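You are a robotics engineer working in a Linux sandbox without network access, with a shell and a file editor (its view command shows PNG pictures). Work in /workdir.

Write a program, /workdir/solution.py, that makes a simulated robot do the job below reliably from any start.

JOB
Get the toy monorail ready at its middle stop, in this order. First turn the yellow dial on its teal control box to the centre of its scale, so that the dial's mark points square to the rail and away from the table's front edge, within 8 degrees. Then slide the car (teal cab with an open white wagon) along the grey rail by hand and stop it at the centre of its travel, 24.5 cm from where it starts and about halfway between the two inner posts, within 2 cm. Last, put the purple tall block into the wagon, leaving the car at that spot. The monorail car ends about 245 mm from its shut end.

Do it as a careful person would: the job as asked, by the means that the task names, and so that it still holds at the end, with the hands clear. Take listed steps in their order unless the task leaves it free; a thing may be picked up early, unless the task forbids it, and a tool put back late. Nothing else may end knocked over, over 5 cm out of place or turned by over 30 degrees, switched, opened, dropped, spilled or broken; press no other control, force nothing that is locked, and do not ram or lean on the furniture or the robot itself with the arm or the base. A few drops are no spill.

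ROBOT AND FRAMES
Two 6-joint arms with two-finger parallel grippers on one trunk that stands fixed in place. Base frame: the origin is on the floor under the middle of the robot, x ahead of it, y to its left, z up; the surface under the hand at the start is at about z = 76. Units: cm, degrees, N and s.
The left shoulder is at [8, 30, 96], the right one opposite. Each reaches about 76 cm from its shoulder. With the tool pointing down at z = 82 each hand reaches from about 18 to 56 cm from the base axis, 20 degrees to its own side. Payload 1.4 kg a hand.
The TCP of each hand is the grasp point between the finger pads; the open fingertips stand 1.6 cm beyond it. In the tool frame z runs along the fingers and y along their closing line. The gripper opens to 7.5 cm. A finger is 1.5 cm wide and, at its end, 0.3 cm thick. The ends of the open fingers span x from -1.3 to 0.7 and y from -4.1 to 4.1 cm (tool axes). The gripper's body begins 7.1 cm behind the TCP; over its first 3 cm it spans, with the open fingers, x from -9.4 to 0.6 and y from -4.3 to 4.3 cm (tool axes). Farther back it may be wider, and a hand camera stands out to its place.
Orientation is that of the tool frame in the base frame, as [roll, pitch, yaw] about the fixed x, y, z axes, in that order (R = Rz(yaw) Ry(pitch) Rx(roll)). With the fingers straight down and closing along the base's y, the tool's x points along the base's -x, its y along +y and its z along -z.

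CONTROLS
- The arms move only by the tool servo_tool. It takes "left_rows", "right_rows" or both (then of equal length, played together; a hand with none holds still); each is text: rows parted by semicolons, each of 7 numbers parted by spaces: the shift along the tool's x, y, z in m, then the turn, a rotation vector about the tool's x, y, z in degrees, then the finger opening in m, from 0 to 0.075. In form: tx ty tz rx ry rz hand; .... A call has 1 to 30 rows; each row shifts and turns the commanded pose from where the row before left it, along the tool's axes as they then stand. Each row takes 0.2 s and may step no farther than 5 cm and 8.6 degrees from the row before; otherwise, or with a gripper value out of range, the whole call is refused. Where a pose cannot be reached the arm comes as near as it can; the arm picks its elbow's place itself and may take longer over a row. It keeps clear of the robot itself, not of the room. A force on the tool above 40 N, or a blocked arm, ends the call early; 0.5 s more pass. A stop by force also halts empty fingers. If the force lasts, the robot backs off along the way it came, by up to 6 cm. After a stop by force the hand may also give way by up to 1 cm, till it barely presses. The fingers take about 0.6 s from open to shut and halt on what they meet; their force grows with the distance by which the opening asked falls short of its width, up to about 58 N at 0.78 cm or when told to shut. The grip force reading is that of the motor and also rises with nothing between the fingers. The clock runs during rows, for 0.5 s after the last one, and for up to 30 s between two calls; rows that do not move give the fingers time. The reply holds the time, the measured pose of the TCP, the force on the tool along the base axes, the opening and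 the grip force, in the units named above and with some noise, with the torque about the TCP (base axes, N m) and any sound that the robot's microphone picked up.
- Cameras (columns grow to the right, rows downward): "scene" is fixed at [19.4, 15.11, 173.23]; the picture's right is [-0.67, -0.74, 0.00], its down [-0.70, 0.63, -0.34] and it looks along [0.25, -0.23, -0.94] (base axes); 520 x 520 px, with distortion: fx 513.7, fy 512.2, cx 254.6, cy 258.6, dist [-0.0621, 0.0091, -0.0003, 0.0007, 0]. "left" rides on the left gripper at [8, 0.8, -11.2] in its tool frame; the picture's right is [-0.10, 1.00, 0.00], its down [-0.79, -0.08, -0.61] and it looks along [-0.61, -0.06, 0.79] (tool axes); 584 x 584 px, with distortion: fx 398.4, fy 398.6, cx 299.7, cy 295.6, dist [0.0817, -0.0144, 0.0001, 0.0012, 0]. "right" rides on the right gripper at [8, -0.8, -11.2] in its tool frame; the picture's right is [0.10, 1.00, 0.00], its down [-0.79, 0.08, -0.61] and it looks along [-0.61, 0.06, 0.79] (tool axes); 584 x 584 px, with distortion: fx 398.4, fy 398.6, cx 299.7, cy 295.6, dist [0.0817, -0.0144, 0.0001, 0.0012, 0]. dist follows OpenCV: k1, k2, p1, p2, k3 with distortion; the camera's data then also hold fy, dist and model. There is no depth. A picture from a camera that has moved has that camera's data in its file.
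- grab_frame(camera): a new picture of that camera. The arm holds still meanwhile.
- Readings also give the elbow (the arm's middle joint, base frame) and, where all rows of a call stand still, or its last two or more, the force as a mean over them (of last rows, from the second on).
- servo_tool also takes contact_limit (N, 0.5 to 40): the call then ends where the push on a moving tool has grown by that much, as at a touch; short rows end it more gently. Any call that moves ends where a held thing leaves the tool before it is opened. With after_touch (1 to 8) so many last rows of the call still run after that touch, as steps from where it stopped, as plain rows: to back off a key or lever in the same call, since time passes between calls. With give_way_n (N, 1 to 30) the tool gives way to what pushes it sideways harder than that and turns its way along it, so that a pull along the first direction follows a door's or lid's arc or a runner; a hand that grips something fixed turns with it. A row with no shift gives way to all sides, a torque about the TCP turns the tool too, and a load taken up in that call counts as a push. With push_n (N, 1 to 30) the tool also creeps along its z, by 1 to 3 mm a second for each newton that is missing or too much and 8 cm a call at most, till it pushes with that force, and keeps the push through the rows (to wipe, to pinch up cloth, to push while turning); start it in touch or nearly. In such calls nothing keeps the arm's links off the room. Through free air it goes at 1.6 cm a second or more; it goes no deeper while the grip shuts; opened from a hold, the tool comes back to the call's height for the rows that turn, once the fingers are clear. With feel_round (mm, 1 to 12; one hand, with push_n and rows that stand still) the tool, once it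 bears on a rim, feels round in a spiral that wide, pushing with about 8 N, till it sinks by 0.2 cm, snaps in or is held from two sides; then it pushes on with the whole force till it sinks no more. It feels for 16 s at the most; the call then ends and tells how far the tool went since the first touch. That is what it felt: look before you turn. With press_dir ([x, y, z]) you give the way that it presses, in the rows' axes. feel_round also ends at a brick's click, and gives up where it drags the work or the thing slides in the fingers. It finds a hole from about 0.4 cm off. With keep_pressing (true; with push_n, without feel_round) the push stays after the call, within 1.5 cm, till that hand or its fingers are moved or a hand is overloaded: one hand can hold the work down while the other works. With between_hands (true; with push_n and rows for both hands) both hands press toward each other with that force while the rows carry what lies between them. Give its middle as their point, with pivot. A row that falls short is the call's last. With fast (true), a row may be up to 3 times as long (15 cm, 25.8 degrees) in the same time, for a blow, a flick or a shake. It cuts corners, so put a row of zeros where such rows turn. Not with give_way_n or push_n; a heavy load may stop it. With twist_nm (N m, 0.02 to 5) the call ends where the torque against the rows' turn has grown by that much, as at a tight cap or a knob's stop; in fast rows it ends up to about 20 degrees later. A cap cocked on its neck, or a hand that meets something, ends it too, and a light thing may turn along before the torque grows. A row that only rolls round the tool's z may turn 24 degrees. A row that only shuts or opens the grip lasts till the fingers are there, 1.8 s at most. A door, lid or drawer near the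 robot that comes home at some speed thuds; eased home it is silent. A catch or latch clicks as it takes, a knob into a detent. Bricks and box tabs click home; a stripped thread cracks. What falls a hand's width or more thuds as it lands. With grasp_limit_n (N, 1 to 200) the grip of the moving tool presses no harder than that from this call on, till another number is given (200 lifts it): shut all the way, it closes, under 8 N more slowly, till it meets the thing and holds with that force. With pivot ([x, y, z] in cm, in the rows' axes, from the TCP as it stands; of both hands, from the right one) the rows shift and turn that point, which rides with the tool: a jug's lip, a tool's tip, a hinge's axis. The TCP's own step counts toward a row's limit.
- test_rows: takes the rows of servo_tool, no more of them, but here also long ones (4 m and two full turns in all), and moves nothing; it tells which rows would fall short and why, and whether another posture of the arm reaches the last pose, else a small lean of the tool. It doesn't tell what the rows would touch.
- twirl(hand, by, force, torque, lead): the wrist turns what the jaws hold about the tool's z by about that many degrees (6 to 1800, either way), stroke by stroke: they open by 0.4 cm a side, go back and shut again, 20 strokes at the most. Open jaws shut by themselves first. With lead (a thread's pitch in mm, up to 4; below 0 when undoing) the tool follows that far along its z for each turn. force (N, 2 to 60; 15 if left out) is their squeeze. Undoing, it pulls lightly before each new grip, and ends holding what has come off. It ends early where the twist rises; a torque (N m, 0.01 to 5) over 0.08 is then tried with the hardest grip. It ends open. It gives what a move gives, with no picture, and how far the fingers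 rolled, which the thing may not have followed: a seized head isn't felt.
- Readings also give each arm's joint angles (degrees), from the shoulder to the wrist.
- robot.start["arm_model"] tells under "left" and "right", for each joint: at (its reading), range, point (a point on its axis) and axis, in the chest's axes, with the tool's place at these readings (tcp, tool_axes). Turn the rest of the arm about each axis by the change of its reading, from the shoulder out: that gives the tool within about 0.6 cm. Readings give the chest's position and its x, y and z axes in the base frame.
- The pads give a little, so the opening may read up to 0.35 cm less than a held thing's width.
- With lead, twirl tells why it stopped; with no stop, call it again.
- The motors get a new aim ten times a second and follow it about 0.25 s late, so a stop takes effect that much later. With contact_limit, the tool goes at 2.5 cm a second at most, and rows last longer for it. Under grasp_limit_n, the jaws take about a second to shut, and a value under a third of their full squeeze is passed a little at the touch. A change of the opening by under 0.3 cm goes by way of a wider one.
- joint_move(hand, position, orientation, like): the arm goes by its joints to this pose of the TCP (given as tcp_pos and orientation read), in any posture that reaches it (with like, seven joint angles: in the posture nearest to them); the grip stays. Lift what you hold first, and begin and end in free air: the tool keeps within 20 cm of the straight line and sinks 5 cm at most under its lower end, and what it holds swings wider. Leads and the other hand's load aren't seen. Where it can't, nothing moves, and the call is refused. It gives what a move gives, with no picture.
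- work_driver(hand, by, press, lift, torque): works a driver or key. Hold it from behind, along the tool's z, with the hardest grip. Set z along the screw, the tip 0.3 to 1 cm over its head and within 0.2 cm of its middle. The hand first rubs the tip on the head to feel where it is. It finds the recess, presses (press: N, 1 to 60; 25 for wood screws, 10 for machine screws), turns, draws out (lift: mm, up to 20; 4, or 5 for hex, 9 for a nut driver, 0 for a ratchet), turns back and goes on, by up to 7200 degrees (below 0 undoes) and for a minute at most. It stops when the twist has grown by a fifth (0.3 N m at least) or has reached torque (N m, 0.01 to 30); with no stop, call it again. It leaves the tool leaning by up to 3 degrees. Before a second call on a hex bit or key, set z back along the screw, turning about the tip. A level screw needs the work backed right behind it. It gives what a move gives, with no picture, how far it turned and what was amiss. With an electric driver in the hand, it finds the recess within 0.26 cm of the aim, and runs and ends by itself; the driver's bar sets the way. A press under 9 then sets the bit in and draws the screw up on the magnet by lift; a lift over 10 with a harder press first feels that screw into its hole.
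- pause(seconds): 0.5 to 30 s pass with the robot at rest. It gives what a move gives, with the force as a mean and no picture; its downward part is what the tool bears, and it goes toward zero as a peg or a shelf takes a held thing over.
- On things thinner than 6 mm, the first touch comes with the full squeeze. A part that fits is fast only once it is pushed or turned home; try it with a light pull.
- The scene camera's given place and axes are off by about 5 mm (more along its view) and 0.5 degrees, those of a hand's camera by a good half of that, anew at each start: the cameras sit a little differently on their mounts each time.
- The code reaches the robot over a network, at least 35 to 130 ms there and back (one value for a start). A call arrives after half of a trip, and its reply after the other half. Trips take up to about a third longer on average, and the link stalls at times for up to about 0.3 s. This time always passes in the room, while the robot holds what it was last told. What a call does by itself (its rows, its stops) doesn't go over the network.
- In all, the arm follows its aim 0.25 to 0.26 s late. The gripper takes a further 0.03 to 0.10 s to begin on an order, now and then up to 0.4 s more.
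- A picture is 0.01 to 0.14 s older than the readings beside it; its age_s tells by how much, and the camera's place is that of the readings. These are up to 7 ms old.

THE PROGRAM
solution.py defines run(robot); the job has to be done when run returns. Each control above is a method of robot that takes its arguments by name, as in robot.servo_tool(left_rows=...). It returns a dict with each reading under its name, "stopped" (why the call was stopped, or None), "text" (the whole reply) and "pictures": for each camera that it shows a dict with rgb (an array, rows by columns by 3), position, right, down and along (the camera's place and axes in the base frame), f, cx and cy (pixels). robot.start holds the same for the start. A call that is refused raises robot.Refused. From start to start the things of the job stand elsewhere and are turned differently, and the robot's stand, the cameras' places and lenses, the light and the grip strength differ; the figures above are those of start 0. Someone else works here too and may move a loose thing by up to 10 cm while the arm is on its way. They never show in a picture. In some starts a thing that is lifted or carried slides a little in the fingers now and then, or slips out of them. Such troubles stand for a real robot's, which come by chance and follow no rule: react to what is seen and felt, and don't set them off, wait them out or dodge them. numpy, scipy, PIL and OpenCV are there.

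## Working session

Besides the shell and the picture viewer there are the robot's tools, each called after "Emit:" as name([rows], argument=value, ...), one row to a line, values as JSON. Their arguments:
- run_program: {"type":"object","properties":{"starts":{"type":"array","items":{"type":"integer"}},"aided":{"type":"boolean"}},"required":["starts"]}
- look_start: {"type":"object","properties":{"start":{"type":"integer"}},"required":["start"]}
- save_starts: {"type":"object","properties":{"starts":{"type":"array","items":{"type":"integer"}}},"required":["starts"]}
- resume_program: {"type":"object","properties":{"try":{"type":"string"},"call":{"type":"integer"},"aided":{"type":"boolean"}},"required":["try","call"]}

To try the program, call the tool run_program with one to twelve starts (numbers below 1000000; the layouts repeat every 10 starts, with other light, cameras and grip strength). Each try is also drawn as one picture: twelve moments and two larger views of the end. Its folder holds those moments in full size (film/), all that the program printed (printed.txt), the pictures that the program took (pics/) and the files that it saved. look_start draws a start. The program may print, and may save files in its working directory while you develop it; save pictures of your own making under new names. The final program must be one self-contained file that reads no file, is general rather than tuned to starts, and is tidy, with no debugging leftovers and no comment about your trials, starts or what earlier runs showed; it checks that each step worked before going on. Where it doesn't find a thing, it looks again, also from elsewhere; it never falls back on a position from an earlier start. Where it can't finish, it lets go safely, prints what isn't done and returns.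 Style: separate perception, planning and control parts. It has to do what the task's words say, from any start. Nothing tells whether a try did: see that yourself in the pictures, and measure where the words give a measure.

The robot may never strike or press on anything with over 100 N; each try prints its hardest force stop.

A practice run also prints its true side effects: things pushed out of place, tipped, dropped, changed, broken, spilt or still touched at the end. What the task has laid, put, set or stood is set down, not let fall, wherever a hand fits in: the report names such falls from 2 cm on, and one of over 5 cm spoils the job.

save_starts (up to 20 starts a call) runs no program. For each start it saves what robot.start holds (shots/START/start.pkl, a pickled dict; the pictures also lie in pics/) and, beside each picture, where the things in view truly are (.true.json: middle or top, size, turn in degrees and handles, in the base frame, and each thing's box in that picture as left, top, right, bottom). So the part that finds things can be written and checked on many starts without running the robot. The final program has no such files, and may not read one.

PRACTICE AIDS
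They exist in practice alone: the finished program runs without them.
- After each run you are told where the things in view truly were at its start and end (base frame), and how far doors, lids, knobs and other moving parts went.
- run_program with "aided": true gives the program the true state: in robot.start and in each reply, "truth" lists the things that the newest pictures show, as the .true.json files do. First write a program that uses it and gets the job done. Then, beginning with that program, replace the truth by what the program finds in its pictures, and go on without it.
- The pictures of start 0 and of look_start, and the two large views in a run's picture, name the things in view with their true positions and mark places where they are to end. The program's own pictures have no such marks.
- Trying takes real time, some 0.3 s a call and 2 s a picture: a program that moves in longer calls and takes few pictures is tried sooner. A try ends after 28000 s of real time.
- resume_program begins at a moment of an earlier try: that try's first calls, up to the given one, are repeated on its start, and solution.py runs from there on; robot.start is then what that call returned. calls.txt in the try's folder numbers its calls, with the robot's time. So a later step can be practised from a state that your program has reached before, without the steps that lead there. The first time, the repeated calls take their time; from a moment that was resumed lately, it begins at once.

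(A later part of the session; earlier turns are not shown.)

View /workdir/dev/h.png

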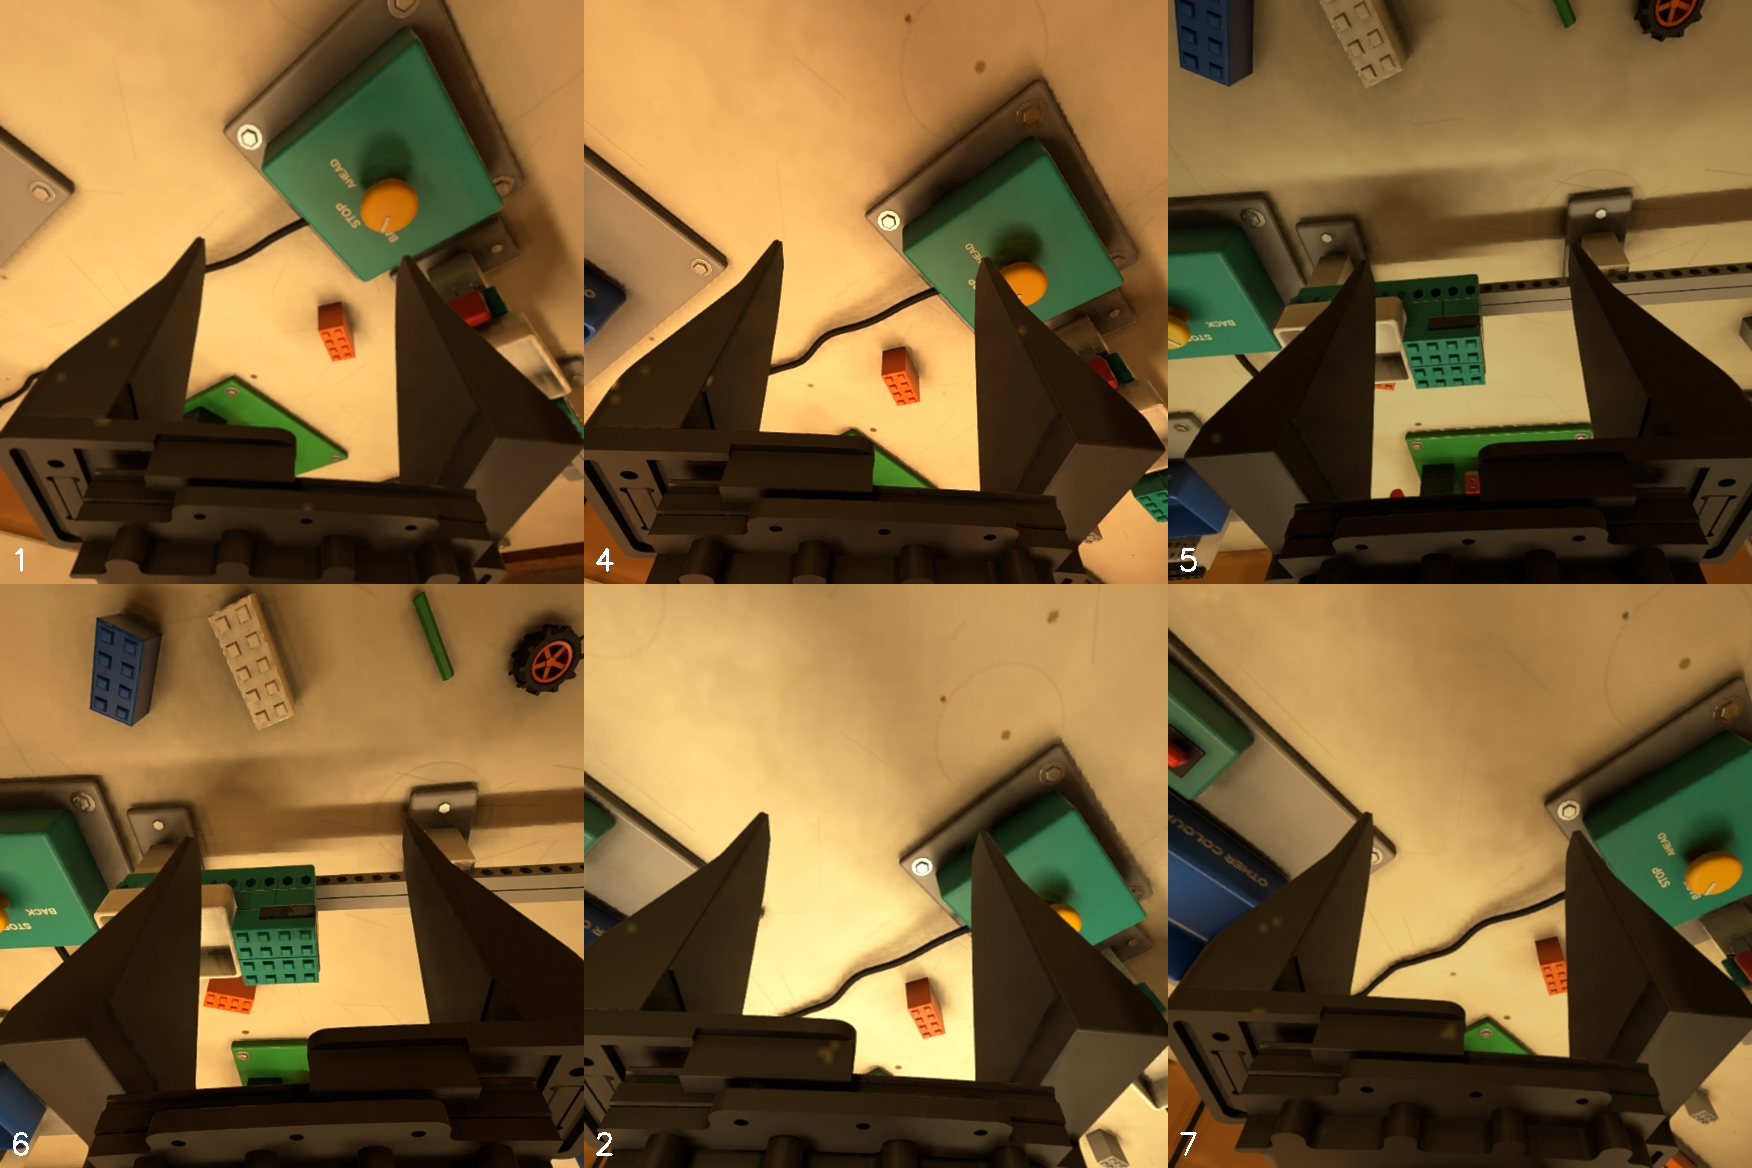

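View /workdir/dev/m3.png

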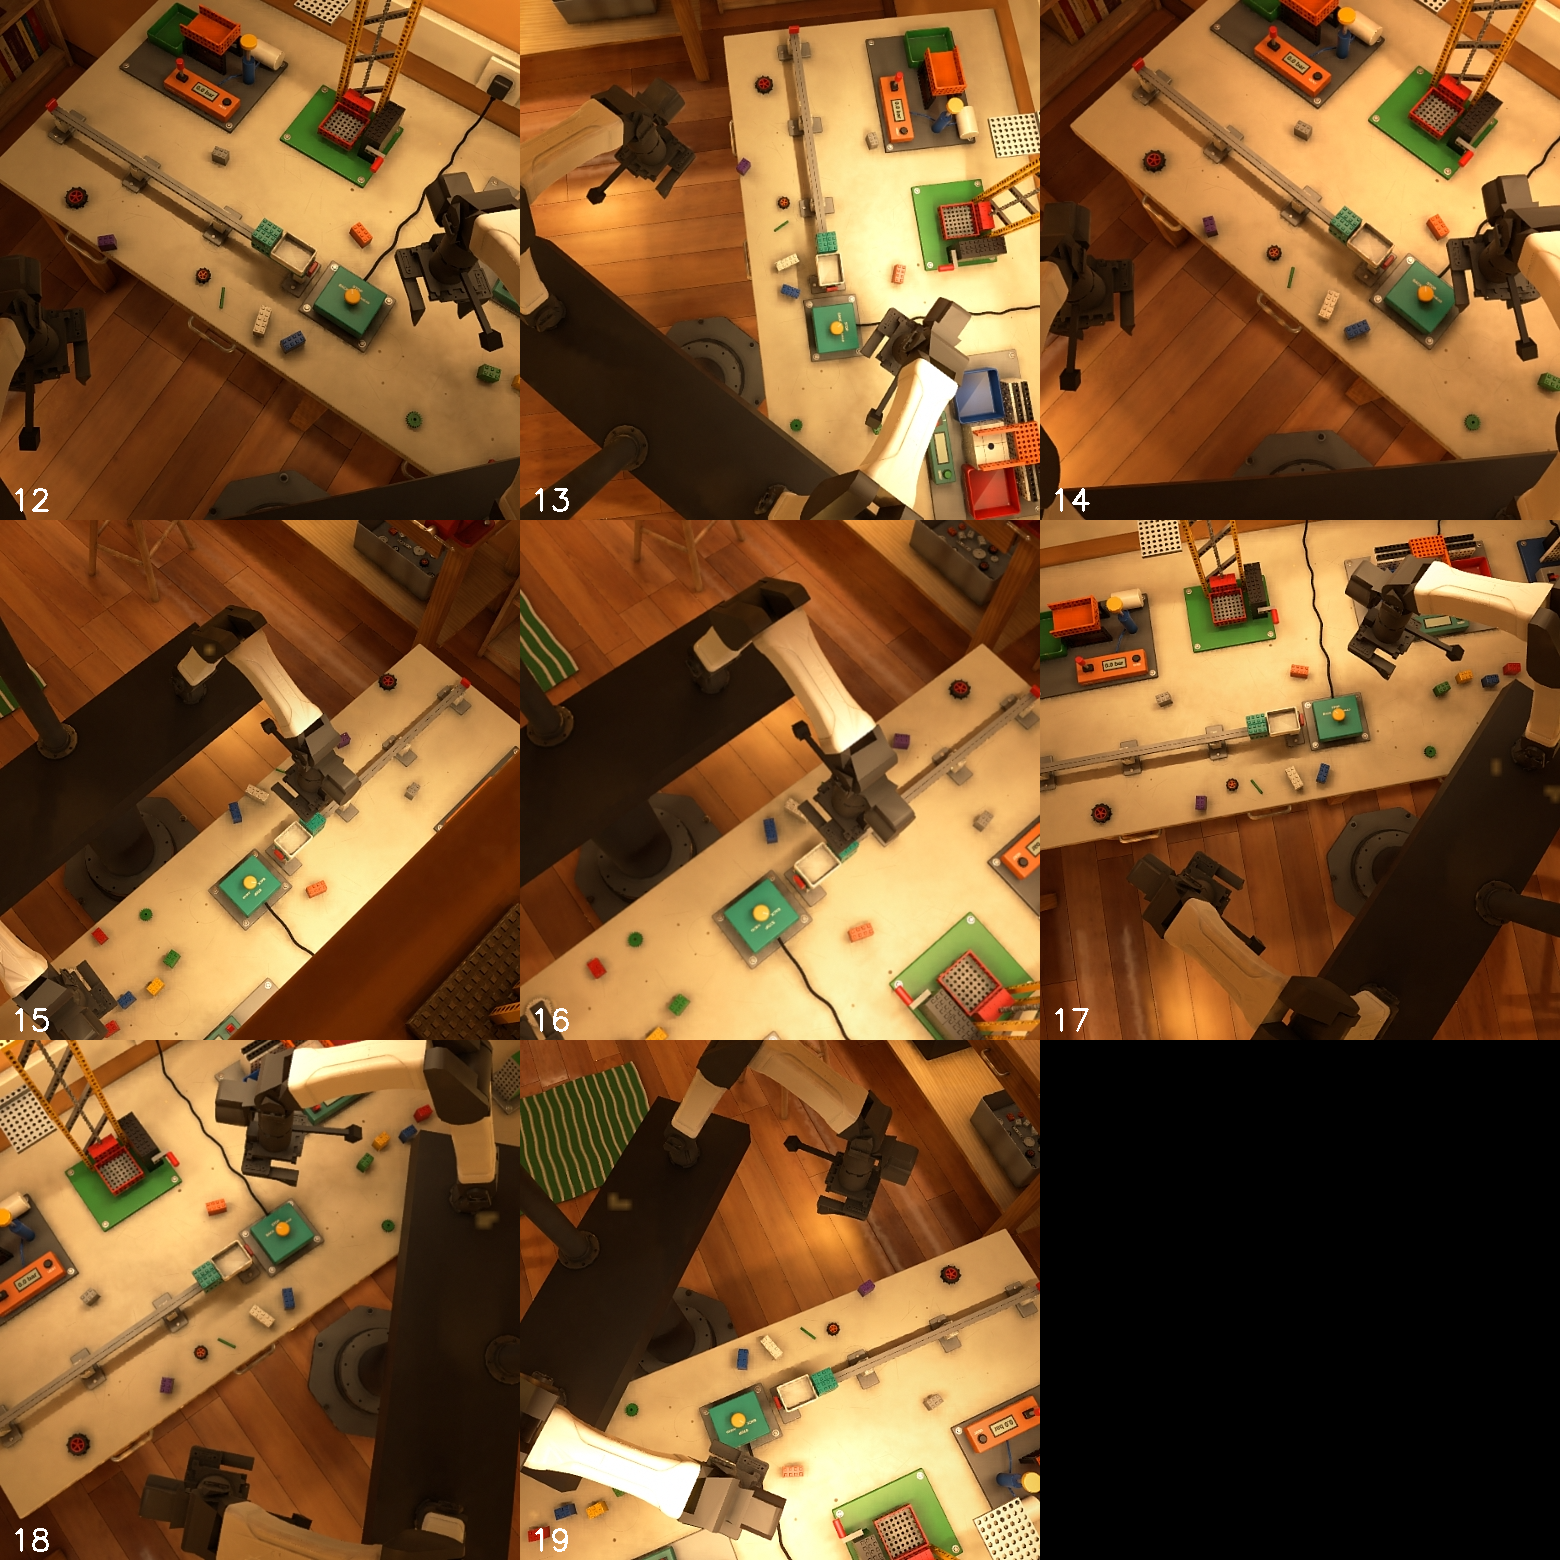

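```bash
cd /workdir && cat > dev/util.py <<'E'
import pickle,json,numpy as np,cv2
from scipy.spatial.transform import Rotation as Rot
def load(s): return pickle.load(open(f'/workdir/shots/{s}/start.pkl','rb'))
def truth(s,c='scene'): return json.load(open(f'/workdir/shots/{s}/pics/000_{c}.true.json'))['things']
def camR(p):
    R=np.array([p['right'],p['down'],p['along']],float).T
    u,_,v=np.linalg.svd(R); return u@v
def proj(p,X,R=None,pos=None):
    R=camR(p) if R is None else R
    pos=np.array(p['position']) if pos is None else pos
    q=(np.asarray(X,float)-pos)@R
    x=q[...,0]/q[...,2];y=q[...,1]/q[...,2]
    k1,k2,p1,p2,k3=p['dist'];r=x*x+y*y;g=1+k1*r+k2*r*r
    return np.stack([p['f']*(x*g+2*p1*x*y+p2*(r+2*x*x))+p['cx'],p['fy']*(y*g+p1*(r+2*y*y)+2*p2*x*y)+p['cy']],-1)
def frame(s):
    t=truth(s)
    d=[x for x in t if x['name']=='monorail speed dial'][0]; c=[x for x in t if x['name']=='monorail car'][0]
    u=np.array(c['axis'],float);u/=np.linalg.norm(u)
    R=np.array([u,np.cross([0,0,1],u),[0,0,1]]).T
    return np.array(d['pivot'][:2]+[76.]),R
E
python3 -c "
import sys;sys.path.insert(0,'dev')
from util import *
for s in range(20):
    d=load(s)
    for c in ('scene','left','right'):
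        p=d['pictures'][c];o=[]
        for x in truth(s,c):
            if 'box' in x and ('block' in x['name'] or 'dial' in x['name'] or 'wheel' in x['name']):
                b=np.array(x['box']);e=(b[:2]+b[2:])/2-proj(p,x['centre'])
                if b.min()>0 and b.max()<583:o.append(e)
        if o: print(s,c,np.round(np.median(o,0),1),len(o),end=' | ')
    print()
p=[(load(s)['pictures']['left'][k]) for s in range(6) for k in ('cx','f')];print(p)
for s in range(6):
    d=load(s)
    for h in ('left','right'):
        R=Rot.from_euler('xyz',d[h+'_orientation'],degrees=True).as_matrix();p=d['pictures'][h]
        print(h,np.round((p['position']-np.array(d[h+'_tcp_pos']))@R,2),np.round(p['along']@R,3),np.round(p['right']@R,3))
"
```

```text
0 scene [-1.2  1.8] 8 | 0 right [ 8.6 -9.7] 2 | 
1 scene [-1.3  3. ] 9 | 1 left [-10.1 -14.6] 1 | 1 right [  4.9 -15.9] 2 | 
2 scene [-2.2 -2.2] 10 | 2 left [-6.5 -5.3] 2 | 2 right [ 2.7 10.8] 2 | 
3 scene [ 1.8 -0.3] 8 | 3 left [-2.5 -2.9] 3 | 3 right [0.6 1. ] 2 | 
4 scene [0.8 2. ] 7 | 4 left [-7.1 11.7] 1 | 4 right [ 7.3 -0.1] 2 | 
5 scene [-0.2  0.8] 10 | 5 left [15.5  3.6] 1 | 5 right [ 6.2 -0.4] 3 | 
6 scene [-4.6  2.2] 9 | 6 left [ 3.  -1.5] 3 | 6 right [7.5 0.4] 3 | 
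7 scene [ 4.9 -1.7] 8 | 7 left [-5.2  3.4] 1 | 7 right [-13.   -0.9] 2 | 
8 scene [-1.5  0.4] 9 | 8 left [  1.1 -15.9] 2 | 8 right [5.7 6.9] 2 | 
9 scene [-5.9 -2.9] 9 | 9 left [-21.8  12.1] 1 | 9 right [ 5.5 -7.4] 2 | 
10 scene [ 4.  -5.6] 8 | 10 right [16.4 -4.8] 2 | 
11 scene [-1.9  1.8] 9 | 11 left [ -1.5 -18.5] 1 | 11 right [ -1.6 -14. ] 2 | 
12 scene [-7.2  2.8] 8 | 12 left [-4.4 -2.9] 2 | 12 right [ 4.9 18.8] 2 | 
13 scene [ 4.1 -0.4] 7 | 13 left [ 5.1 -5.1] 2 | 13 right [-3.2 -4.3] 2 | 
14 scene [0.1 1.5] 8 | 14 left [-9.1  5.1] 1 | 14 right [17.2 -4.8] 2 | 
15 scene [ 3.2 -5.3] 10 | 15 left [15.5  0.4] 1 | 15 right [13.7  4.4] 3 | 
16 scene [4.3 4.1] 9 | 16 left [0.7 4.5] 4 | 16 right [10.3  6.1] 3 | 
17 scene [-8.8  0.8] 8 | 17 left [-11.3   2.8] 1 | 17 right [-12.2  -3.2] 2 | 
18 scene [ 0.8 -5.5] 9 | 18 left [ 9.1 -0.5] 1 | 18 right [-0.3  2.7] 2 | 
19 scene [1.8 1.5] 9 | 19 right [ 2.  -5.4] 2 | 
[299.7, 398.4, 299.7, 398.4, 299.7, 398.4, 299.7, 398.4, 299.7, 398.4, 299.7, 398.4]
left [  8.04   0.75 -11.15] [-0.608 -0.059  0.791] [-0.097  0.995 -0.   ]
right [  7.97  -0.75 -11.12] [-0.608  0.062  0.791] [ 0.1    0.995 -0.001]
left [  7.96   0.81 -11.13] [-0.61  -0.061  0.79 ] [-0.098  0.995  0.001]
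right [  8.03  -0.8  -11.12] [-0.609  0.059  0.791] [0.098 0.995 0.001]
left [  8.08   0.81 -11.15] [-0.609 -0.06   0.791] [-0.095  0.995  0.002]
right [  7.93  -0.82 -11.12] [-0.608  0.06   0.792] [0.1   0.995 0.001]
left [  8.03   0.72 -11.14] [-0.608 -0.058  0.792] [-0.097  0.995 -0.001]
right [  7.95  -0.74 -11.1 ] [-0.609  0.06   0.791] [ 0.099  0.995 -0.   ]
left [  7.92   0.81 -11.14] [-0.609 -0.061  0.791] [-0.098  0.995  0.001]
right [  8.09  -0.79 -11.12] [-0.609  0.059  0.791] [0.098 0.995 0.001]
left [  7.98   0.9  -11.14] [-0.611 -0.059  0.79 ] [-0.097  0.995 -0.   ]
right [  8.03  -0.86 -11.07] [-0.61   0.061  0.79 ] [ 0.097  0.995 -0.001]
```

```bash
cd /workdir && cat > dev/base0.py <<'E'
import numpy as np, cv2, pickle
from scipy.spatial.transform import Rotation as Rot
DOWN=np.diag([-1.,1,-1])
def rot(axis,deg): return Rot.from_euler(axis,deg,degrees=True).as_matrix()
def att(head,tilt=0,roll=0): return rot('z',head)@rot('y',-tilt)@DOWN@rot('z',roll)
class Arm:
    def __init__(s,robot,name,log):
        s.r=robot;s.n=name;s.last=robot.start;s.open=7.5;s.log=log
    def pose(s):
        return np.array(s.last[s.n+'_tcp_pos']),rot('xyz',s.last[s.n+'_orientation'])
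    def rows(s,p,R,step=3.,op=None,hold=0):
        p0,R0=s.pose();p=np.array(p,float)
        if op is not None:s.open=op
        rv=Rot.from_matrix(R0.T@R).as_rotvec(degrees=True)
        n=int(max(1,np.ceil(np.linalg.norm(p-p0)/step),np.ceil(np.linalg.norm(rv)/7)))
        out=[]
        for i in range(n):
            Ri=R0@Rot.from_rotvec(rv*i/n,degrees=True).as_matrix()
            out.append([*(Ri.T@(p-p0)/n/100),*(rv/n),s.open/100])
        out+=[[0]*6+[s.open/100]]*hold
        return ';'.join(' '.join(f'{v:.5f}' for v in r) for r in out)
    def go(s,p,R,step=3.,op=None,hold=0,**k):
        s.last=s.r.servo_tool(**{s.n+'_rows':s.rows(p,R,step,op,hold)},**k)
        q,Q=s.pose();L=s.last
        print(f"t{L['time']:.1f}",s.n,'to',np.round(p,1),'err',np.round(q-p,2),np.round(Rot.from_matrix(Q@R.T).as_rotvec(degrees=True),1),'F',L[s.n+'_wrist_force'],'M',L[s.n+'_moment'],'w',L[s.n+'_width'],L[s.n+'_finger_force'],L[s.n+'_joint angles'],L['stopped'],list(L.get('pictures',{})))
        return s.last
    def snap(s,cam=None):
        r=s.r.grab_frame(camera=cam or s.n);s.log.append((dict(s.last,pictures=None),r));return r
E
cat dev/base0.py > solution.py; cat >> solution.py <<'E'
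def run(robot):
    log=[];L=Arm(robot,'left',log)
    for i in range(2):
        r=robot.servo_tool(left_rows='0 0 0 0 0 0 0.075');print(r['left_tcp_pos'],r['left_orientation'])
    print(r['text']);L.last=r
    try:
        L.go([40,30,95],att(0))
        for p,R in [([50,26,93],att(0,-10)),([46,26,90],att(0,0)),([42,26,91],att(0,25)),([43,26,89],att(0,55)),
                ([47,28,92],att(-70,20)),([47,20,92],att(60,10)),
                ([48,10,91],att(-10,-10)),([44,10,90],att(0,20)),([47,12,90],att(-60,0)),([47,10,86],att(-20,0)),([44,18,102],att(0,0)),
                ([42,48,100],att(10,0)),([36,49.7,88],att(20,0)),([36,49.7,83],att(-16,0))]:
            L.go(p,R);r=L.snap()
        print(r['text'],list(r.keys()))
        L.go([30,60,100],att(40,0));L.snap('scene')
        print(robot.test_rows(left_rows=L.rows([80,30,85],att(0,0),step=20))['text'])
    finally:
        pickle.dump(log,open('log.pkl','wb'))
E
```

```text
(no output)
```

Emit:
run_program(starts=[5], aided=true)

```text
start 5: the program ran to its end; ended at 34 s after 34 calls; force stops 0; side effects: none; picture: runs/002_start5/film.png
truly, at the start (base frame, cm): monorail speed dial middle [47.0, 10.0, 81.4], turned to -40.0 degrees (shut -60.0, open 60.0); monorail car middle [47.0, 25.3, 83.1], slid to 0.0 (shut 0.0, open 49.0); 30 mm tall block middle [36.2, 49.7, 77.5], turned -106.0 degrees; monorail wagon top [47.0, 22.4, 83.4], turned -90.0 degrees; 47 mm gear middle [36.0, -30.0, 76.4], turned -180.0 degrees; 50 mm tall block middle [32.4, 25.7, 77.5], turned -163.0 degrees; 30 mm tall block middle [49.0, -30.0, 77.5], turned -100.0 degrees; 30 mm tall block middle [47.0, -24.0, 77.5], turned -92.0 degrees; 40 mm axle middle [32.2, 34.5, 76.3], turned 29.0 degrees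; 28 mm wheel middle [33.6, 39.8, 76.7], turned -77.0 degrees; 30 mm building block middle [33.0, -20.0, 76.8], turned -180.0 degrees; 40 mm tall block middle [32.3, 19.2, 77.5], turned 153.0 degrees; 30 mm tall block middle [49.0, -18.0, 77.5], turned -84.0 degrees; 30 mm tall block middle [47.0, -12.0, 77.5], turned -76.0 degrees; 40 mm tall block middle [57.0, 20.0, 77.5], turned -110.0 degrees; 27 mm gear middle [36.0, -10.0, 76.4], turned -180.0 degrees
truly, at the end (base frame, cm): monorail speed dial middle [47.0, 10.0, 81.4], turned to -40.0 degrees (shut -60.0, open 60.0); monorail car middle [47.0, 25.3, 83.1], slid to 0.0 (shut 0.0, open 49.0); 30 mm tall block middle [36.2, 49.7, 77.5], turned -106.0 degrees; monorail wagon top [47.0, 22.4, 83.4], turned -90.0 degrees; 47 mm gear middle [36.0, -30.0, 76.4], turned -180.0 degrees; 30 mm tall block middle [49.0, -30.0, 77.5], turned -100.0 degrees; 30 mm tall block middle [47.0, -24.0, 77.5], turned -92.0 degrees; 30 mm building block middle [33.0, -20.0, 76.8], turned -180.0 degrees; 30 mm tall block middle [49.0, -18.0, 77.5], turned -84.0 degrees; 30 mm tall block middle [47.0, -12.0, 77.5], turned -76.0 degrees; 44 mm wheel middle [32.5, 69.8, 76.7], turned 106.0 degrees; 27 mm gear middle [36.0, -10.0, 76.4], turned -180.0 degrees; colour sorter sort button middle [66.2, -23.5, 79.6], slid to -0.0 (shut 0.0, open 0.3); 28 mm wheel middle [33.6, 39.8, 76.7], turned -77.0 degrees; colour sorter switch middle [65.3, -12.4, 80.4], turned to -0.0 degrees (shut 0.0, open 50.0); 40 mm axle middle [32.2, 34.5, 76.3], turned 29.0 degrees
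truly, parts that move: monorail speed dial turns from -60 (shut) to 60 (open) degrees: -40 at the start, -40 to -40 on the way, -40 at the end; monorail car slides from 0 (shut) to 490 (open) mm: 0 at the start, 0 to 0 on the way, 0 at the end; colour sorter sort button slides from 0 (shut) to 3 (open) mm: -0 at the start, -0 to -0 on the way, -0 at the end; model lift crank turns from 0 (shut) to 360 (open) degrees: -0 at the start, -0 to -0 on the way, -0 at the end; colour sorter switch turns from 0 (shut) to 50 (open) degrees: -0 at the start, -0 to -0 on the way, -0 at the end; test table first drawer slides from 0 (shut) to 330 (open) mm: 0 at the start, 0 to 0 on the way, 0 at the end
, -0.09] w 7.5 0.1 [5.1, 42.6, 0.0, 66.4, 72.5, 89.8, 4.9] None []
t6.2 left to [42 26 91] err [ 0.1  -0.16  0.33] [-0.5 -0.4 -0.1] F [4.6, 0.0, 0.9] M [-0.05, 0.08, -0.02] w 7.5 0.1 [6.9, 8.4, 0.0, 111.9, 34.4, 92.4, 6.4] None []
t7.9 left to [43 26 89] err [-0.03 -0.21 -0.15] [0.1 0.3 0.2] F [2.1, 0.5, 0.1] M [-0.07, 0.13, -0.01] w 7.5 0.1 [9.4, -2.6, 0.0, 145.8, -17.5, 97.9, 5.5] None []
t11.0 left to [47 28 92] err [-0.19  0.04  0.36] [ 0.1 -0.7  0.3] F [-8.0, 0.9, -2.5] M [-0.09, -0.04, 0.07] w 7.5 0.1 [0.8, 26.9, 0.0, 83.0, 61.9, 71.5, -67.7] None []
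t15.5 left to [47 20 92] err [-0.07  0.13  0.04] [-0.1 -0.4 -0.5] F [-6.9, 1.9, -0.7] M [-0.03, -0.08, -0.06] w 7.5 0.1 [11.7, 34.0, 0.0, 72.7, 69.6, 99.5, 71.0] None []
t17.5 left to [48 10 91] err [-0.44  4.8   0.61] [  4.2 -10.   32.2] F [1.6, -0.2, 2.2] M [0.05, 0.03, 0.07] w 7.5 0.1 [17.4, 54.1, 0.0, 40.1, 87.4, 92.5, 40.0] None []
t19.2 left to [44 10 90] err [-0.24 -0.18 -0.77] [-0.5  1.7 -0.3] F [5.4, -2.6, 0.5] M [-0.06, 0.1, 0.04] w 7.5 0.1 [28.6, 29.7, 0.0, 86.5, 47.4, 98.2, 27.3] None []
t21.6 left to [47 12 90] err [-0.12 -0.14  0.62] [ 0.3 -1.3 -0.3] F [-2.0, 1.5, -0.1] M [0.0, -0.06, 0.08] w 7.5 0.1 [27.3, 52.0, 0.0, 46.3, 80.7, 90.9, -33.0] None []
t23.5 left to [47 10 86] err [ 0.08 -0.07  0.3 ] [-0.   0.  -0.7] F [0.0, 0.3, 1.2] M [0.02, 0.02, -0.05] w 7.5 0.1 [25.6, 60.2, 0.0, 40.8, 79.0, 90.0, 4.9] None []
t24.9 left to [ 44  18 102] err [ 1.45 -3.48 -8.14] [ 0.   0.4 -9.1] F [8.6, -4.4, 2.5] M [0.03, 0.0, -0.04] w 7.5 0.0 [20.2, 49.6, 0.0, 43.2, 87.6, 89.9, 11.2] None []
t27.6 left to [ 42  48 100] err [ 0.2  -8.17 -1.14] [ 0.2 -0.6 -4.1] F [-4.3, -0.4, -2.2] M [0.05, -0.05, 0.04] w 7.5 0.0 [-14.2, 34.4, 0.0, 57.6, 87.4, 90.0, -8.3] None []
t29.4 left to [36.  49.7 88. ] err [0.26 0.02 0.11] [ 0.2 -0.2 -0.1] F [5.5, 2.0, 2.0] M [-0.03, 0.08, 0.02] w 7.5 0.1 [-31.6, 31.8, 0.0, 86.3, 61.7, 90.1, -11.7] None []
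t31.4 left to [36.  49.7 83. ] err [-0.09  0.    0.12] [-0.2 -0.   0.5] F [-5.4, -1.5, 1.8] M [-0.02, -0.05, 0.11] w 7.5 0.1 [-28.6, 32.6, 0.0, 97.3, 50.1, 89.8, -44.1] None []
taken ['stopped', 'text', 'taken', 'truth', 'pictures']
t33.7 left to [ 30  60 100] err [ 0.61 -0.92 -1.77] [ 0.3  0.1 -5.6] F [-3.5, -4.9, -2.8] M [0.01, -0.05, -0.02] w 7.5 0.0 [-48.1, 36.1, 0.0, 56.4, 87.3, 90.2, -13.7] None []
left hand would fall short: row 2, 3, 4, 5 (row 2: joint 4 at its end (1 is at the shoulder); short by 11.9 cm and 7.0 degrees; no clear posture reaches the last pose from here)
```

```bash
cd /workdir && ls runs/002_start5 runs/002_start5/pics | head -30; head -c 1900 runs/002_start5/printed.txt; cat > dev/mont.py <<'E'
import sys,cv2,numpy as np
def mont(ims,out,cols=3,scale=1.0,labels=None):
    h=max(i.shape[0] for i in ims);w=max(i.shape[1] for i in ims);o=[]
    for k,i in enumerate(ims):
        c=np.zeros((h,w,3),np.uint8);c[:i.shape[0],:i.shape[1]]=i
        c=cv2.resize(c,None,fx=scale,fy=scale,interpolation=cv2.INTER_AREA if scale<1 else cv2.INTER_CUBIC)
        cv2.putText(c,str(labels[k] if labels else k),(4,c.shape[0]-6),0,.55,(255,255,255),1);o.append(c)
    while len(o)%cols:o.append(o[0]*0)
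    cv2.imwrite(out,np.vstack([np.hstack(o[i:i+cols]) for i in range(0,len(o),cols)]))
if __name__=='__main__':
    fs=sys.argv[4:]
    mont([cv2.imread(f) for f in fs],sys.argv[1],int(sys.argv[2]),float(sys.argv[3]),[f.split('/')[-1][:-4] for f in fs])
E
python3 -c "
import sys;sys.path.insert(0,'dev')
from mont import *;import pickle
L=pickle.load(open('runs/002_start5/log.pkl','rb'))
ims=[np.array(list(r['pictures'].values())[0]['rgb'])[...,::-1] for _,r in L]
mont(ims[:6],'dev/a.png');mont(ims[7:10]+ims[11:14],'dev/b.png')
"
```

```text
runs/002_start5:
calls.txt
film
film.png
log.pkl
pics
printed.txt
solution.py

runs/002_start5/pics:
000_left.json
000_left.png
000_right.json
000_right.png
000_scene.json
000_scene.png
005_left.json
005_left.png
007_left.json
007_left.png
010_left.json
010_left.png
012_left.json
012_left.png
014_left.json
014_left.png
017_left.json
017_left.png
019_left.json
019_left.png
[39.36, 30.04, 89.09] [179.6, -0.8, 179.5]
[39.36, 30.04, 89.09] [179.6, -0.8, 179.5]
time: 1.6
left_tcp_pos: [39.36, 30.04, 89.09]
left_orientation: [179.6, -0.8, 179.5]
left_wrist_force: [-0.9, 0.6, 0.1]
left_mean force: [-0.03, -0.15, 0.14]
left_moment: [0.0, -0.02, 0.02]
left_width: 7.5
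left_finger_force: 0.0
left_joint angles: [0.1, 26.4, 0.0, 92.5, 61.9, 90.4, -0.4]
left_elbow: [19.68, 29.92, 119.75]
right_tcp_pos: [39.82, -30.25, 88.47]
right_orientation: [-179.6, 0.2, -179.9]
right_wrist_force: [-0.2, -1.0, -0.3]
right_mean force: [-0.55, -0.09, -0.08]
right_moment: [0.0, 0.03, -0.03]
right_width: 7.52
right_finger_force: 0.1
right_joint angles: [-0.2, 26.8, 0.0, 93.3, 59.7, 90.4, -0.3]
right_elbow: [19.78, -30.02, 119.51]
left joints allow a turn about the tool's z of: [120.0, -120.0]
chest position: [0.0, 0.02, 96.0]
chest axes: [[1.0, 0.0, 0.0], [0.0, 1.0, 0.0], [0.0, 0.0, 1.0]]
t2.5 left to [40 30 95] err [ 0.    0.05 -0.41] [ 0.   0.7 -0.2] F [-2.6, -0.7, -3.2] M [0.01, -0.05, -0.02] w 7.5 0.1 [0.0, 25.8, 0.0, 80.7, 74.2, 90.0, -0.3] None []
t3.7 left to [50 26 93] err [-4.66  2.15  1.57] [ 0.  -6.2  0.1] F [-8.6, 0.2, -2.0] M [-0.01, -0.07, -0.03] w 7.5 0.0 [2.3, 44.0, 0.0, 52.3, 87.5, 89.8, 2.4] None []
t4.8 left to [46 26 90] err [-0.23  0.05 -0.76] [ 0.   1.5 -0.2] F [-0.6, 0.6, -0.9] M [0.0, 0.05, -0.09] w 7.5 0.1 [5.1, 42.6, 0.0, 66.4, 72.5, 89.8, 4.9] None []
t6.2 left to [42 26 91] err [ 0.1  -0.16  0.33] [-0.5 -0.4 -0.1] F [4.6, 0.0, 0.9] M [-0.05, 0.08, -0.02] w 7.5 0.1 [6.9, 8.4, 0.0, 111.9, 34.4, 92.4, 6.4] None []
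t7.9 left to [43 26 89] err [-0.03 -0.21 -0.15] [0.1 0.3 0.2] F [2.1, 0.5, 0.1] M [-0.07, 0.13, -0.01] w 7.5 0.1 [9.4, -2.6, 0.0, 145.8, -17.5, 97.9, 5.5] None []
t11.0 left to [47 28 92] err [-0.19  0.04  0.36] [ 0.1 -0.7  0.3] F [-8.0, 0.9, -2.5] M [-0.09, -0.04, 0.07] w 7.5 0.1 [0.8, 26.9, 0.0, 83.0, 61.9, 71.5, -67.7] None []
t1
```

View /workdir/dev/a.png

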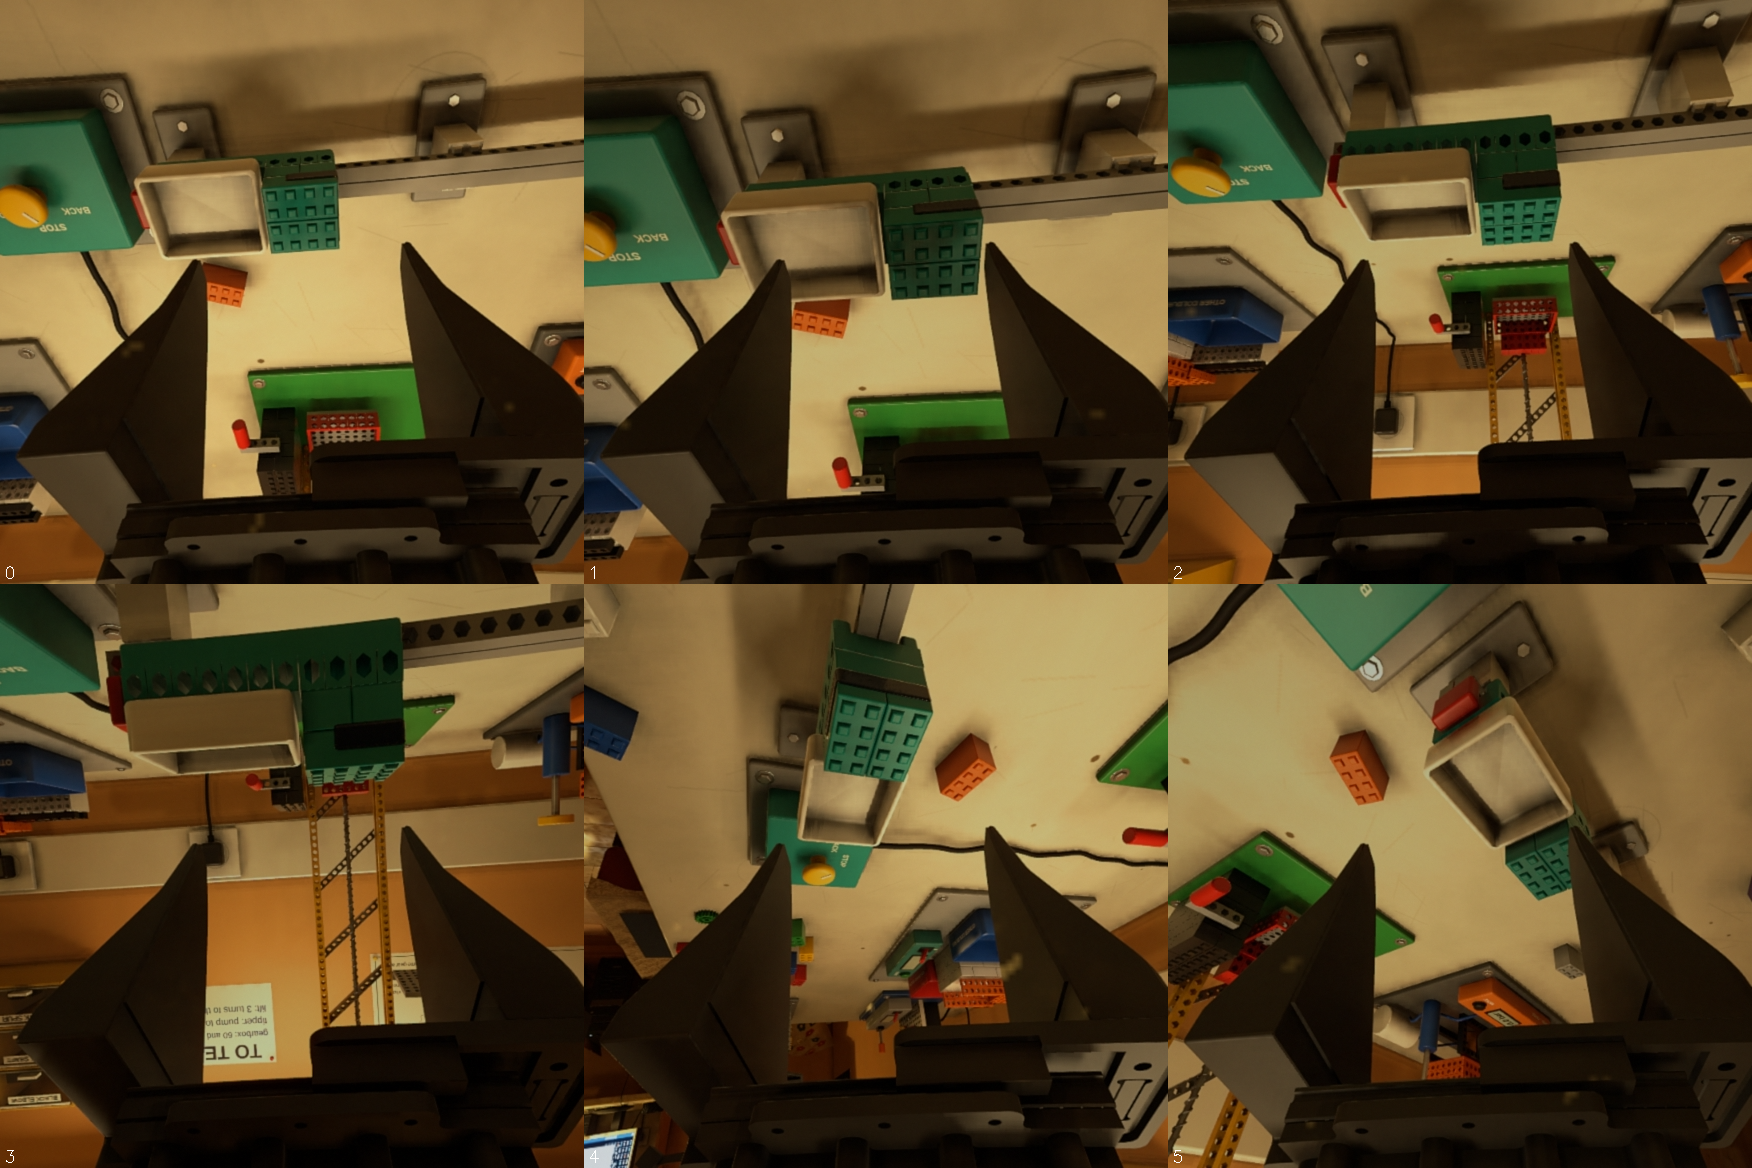

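View /workdir/dev/b.png

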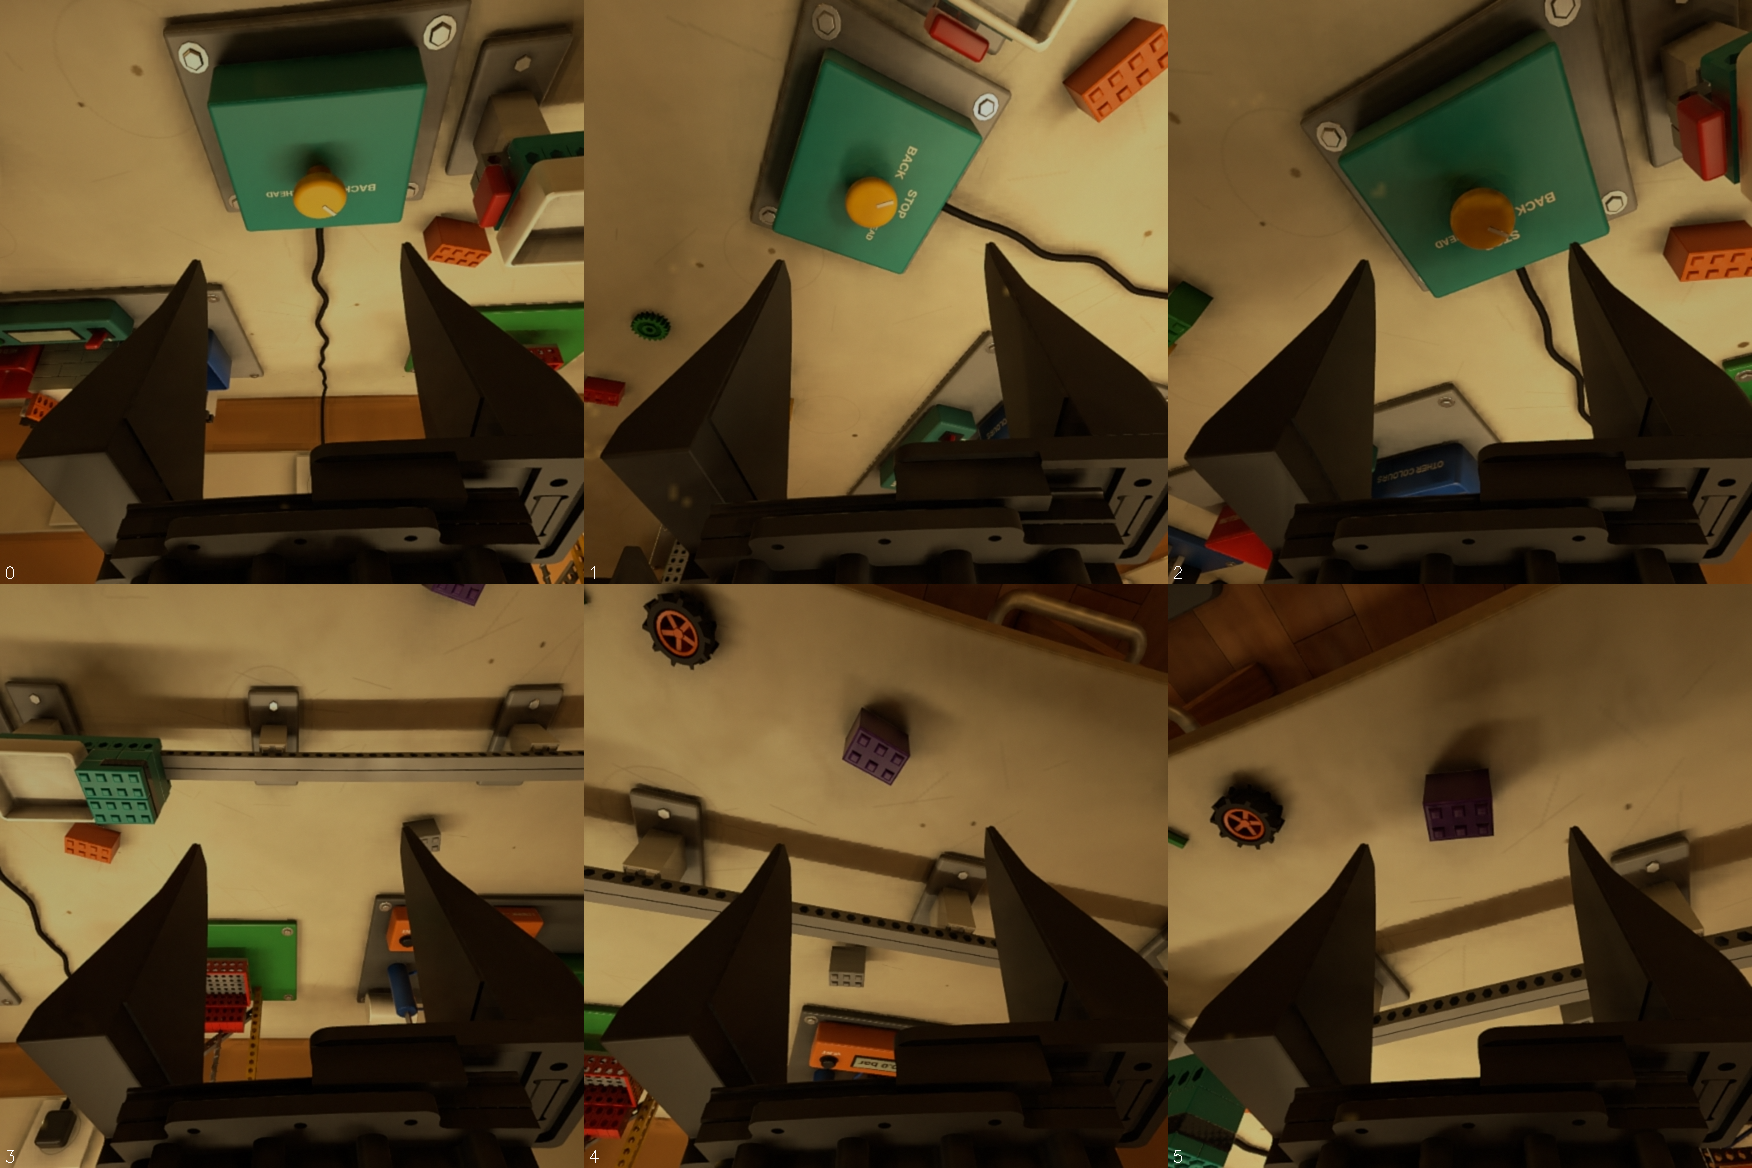

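```bash
cd /workdir && cat > dev/zoom.py <<'E'
import cv2,numpy as np
def zoom(rgb,x0,y0,w,h,k=3,gamma=0.6,step=20):
    im=np.array(rgb)[y0:y0+h,x0:x0+w,::-1]
    im=(255*(im/255.)**gamma).astype(np.uint8)
    im=cv2.resize(im,None,fx=k,fy=k,interpolation=cv2.INTER_CUBIC)
    for x in range(-(-x0//step)*step,x0+w,step):
        X=int((x-x0+.5)*k);cv2.line(im,(X,0),(X,6),(255,255,255));cv2.putText(im,str(x),(X-10,16),0,.35,(255,255,255))
    for y in range(-(-y0//step)*step,y0+h,step):
        Y=int((y-y0+.5)*k);cv2.line(im,(0,Y),(6,Y),(255,255,255));cv2.putText(im,str(y),(8,Y+4),0,.35,(255,255,255))
    return im
E
python3 -c "
import sys;sys.path.insert(0,'dev')
from mont import *;from zoom import *;import pickle
L=pickle.load(open('runs/002_start5/log.pkl','rb'))
I=[list(r['pictures'].values())[0]['rgb'] for _,r in L]
mont([zoom(I[3],90,10,330,220,2.4),zoom(I[2],150,95,264,176,3),zoom(I[7],270,90,314,200,2.5),zoom(I[4],130,20,330,250,2.1)],'dev/a.png',2)
for i in (2,3,7,8,9,12,13): print(i,[(t['name'],t.get('box'),t.get('boxes')) for t in L[i][1]['truth'][:3]])
"; ls runs/002_start5/pics | grep true | head -3
```

```text
2 [('monorail speed dial', None, None), ('monorail car', None, None), ('30 mm tall block', None, None)]
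3 [('monorail speed dial', None, None), ('monorail car', None, None), ('30 mm tall block', None, None)]
7 [('monorail speed dial', None, None), ('monorail car', None, None), ('30 mm tall block', None, None)]
8 [('monorail speed dial', None, None), ('monorail car', None, None), ('30 mm tall block', None, None)]
9 [('monorail speed dial', None, None), ('monorail car', None, None), ('30 mm tall block', None, None)]
12 [('monorail speed dial', None, None), ('monorail car', None, None), ('30 mm tall block', None, None)]
13 [('monorail speed dial', None, None), ('monorail car', None, None), ('30 mm tall block', None, None)]
```

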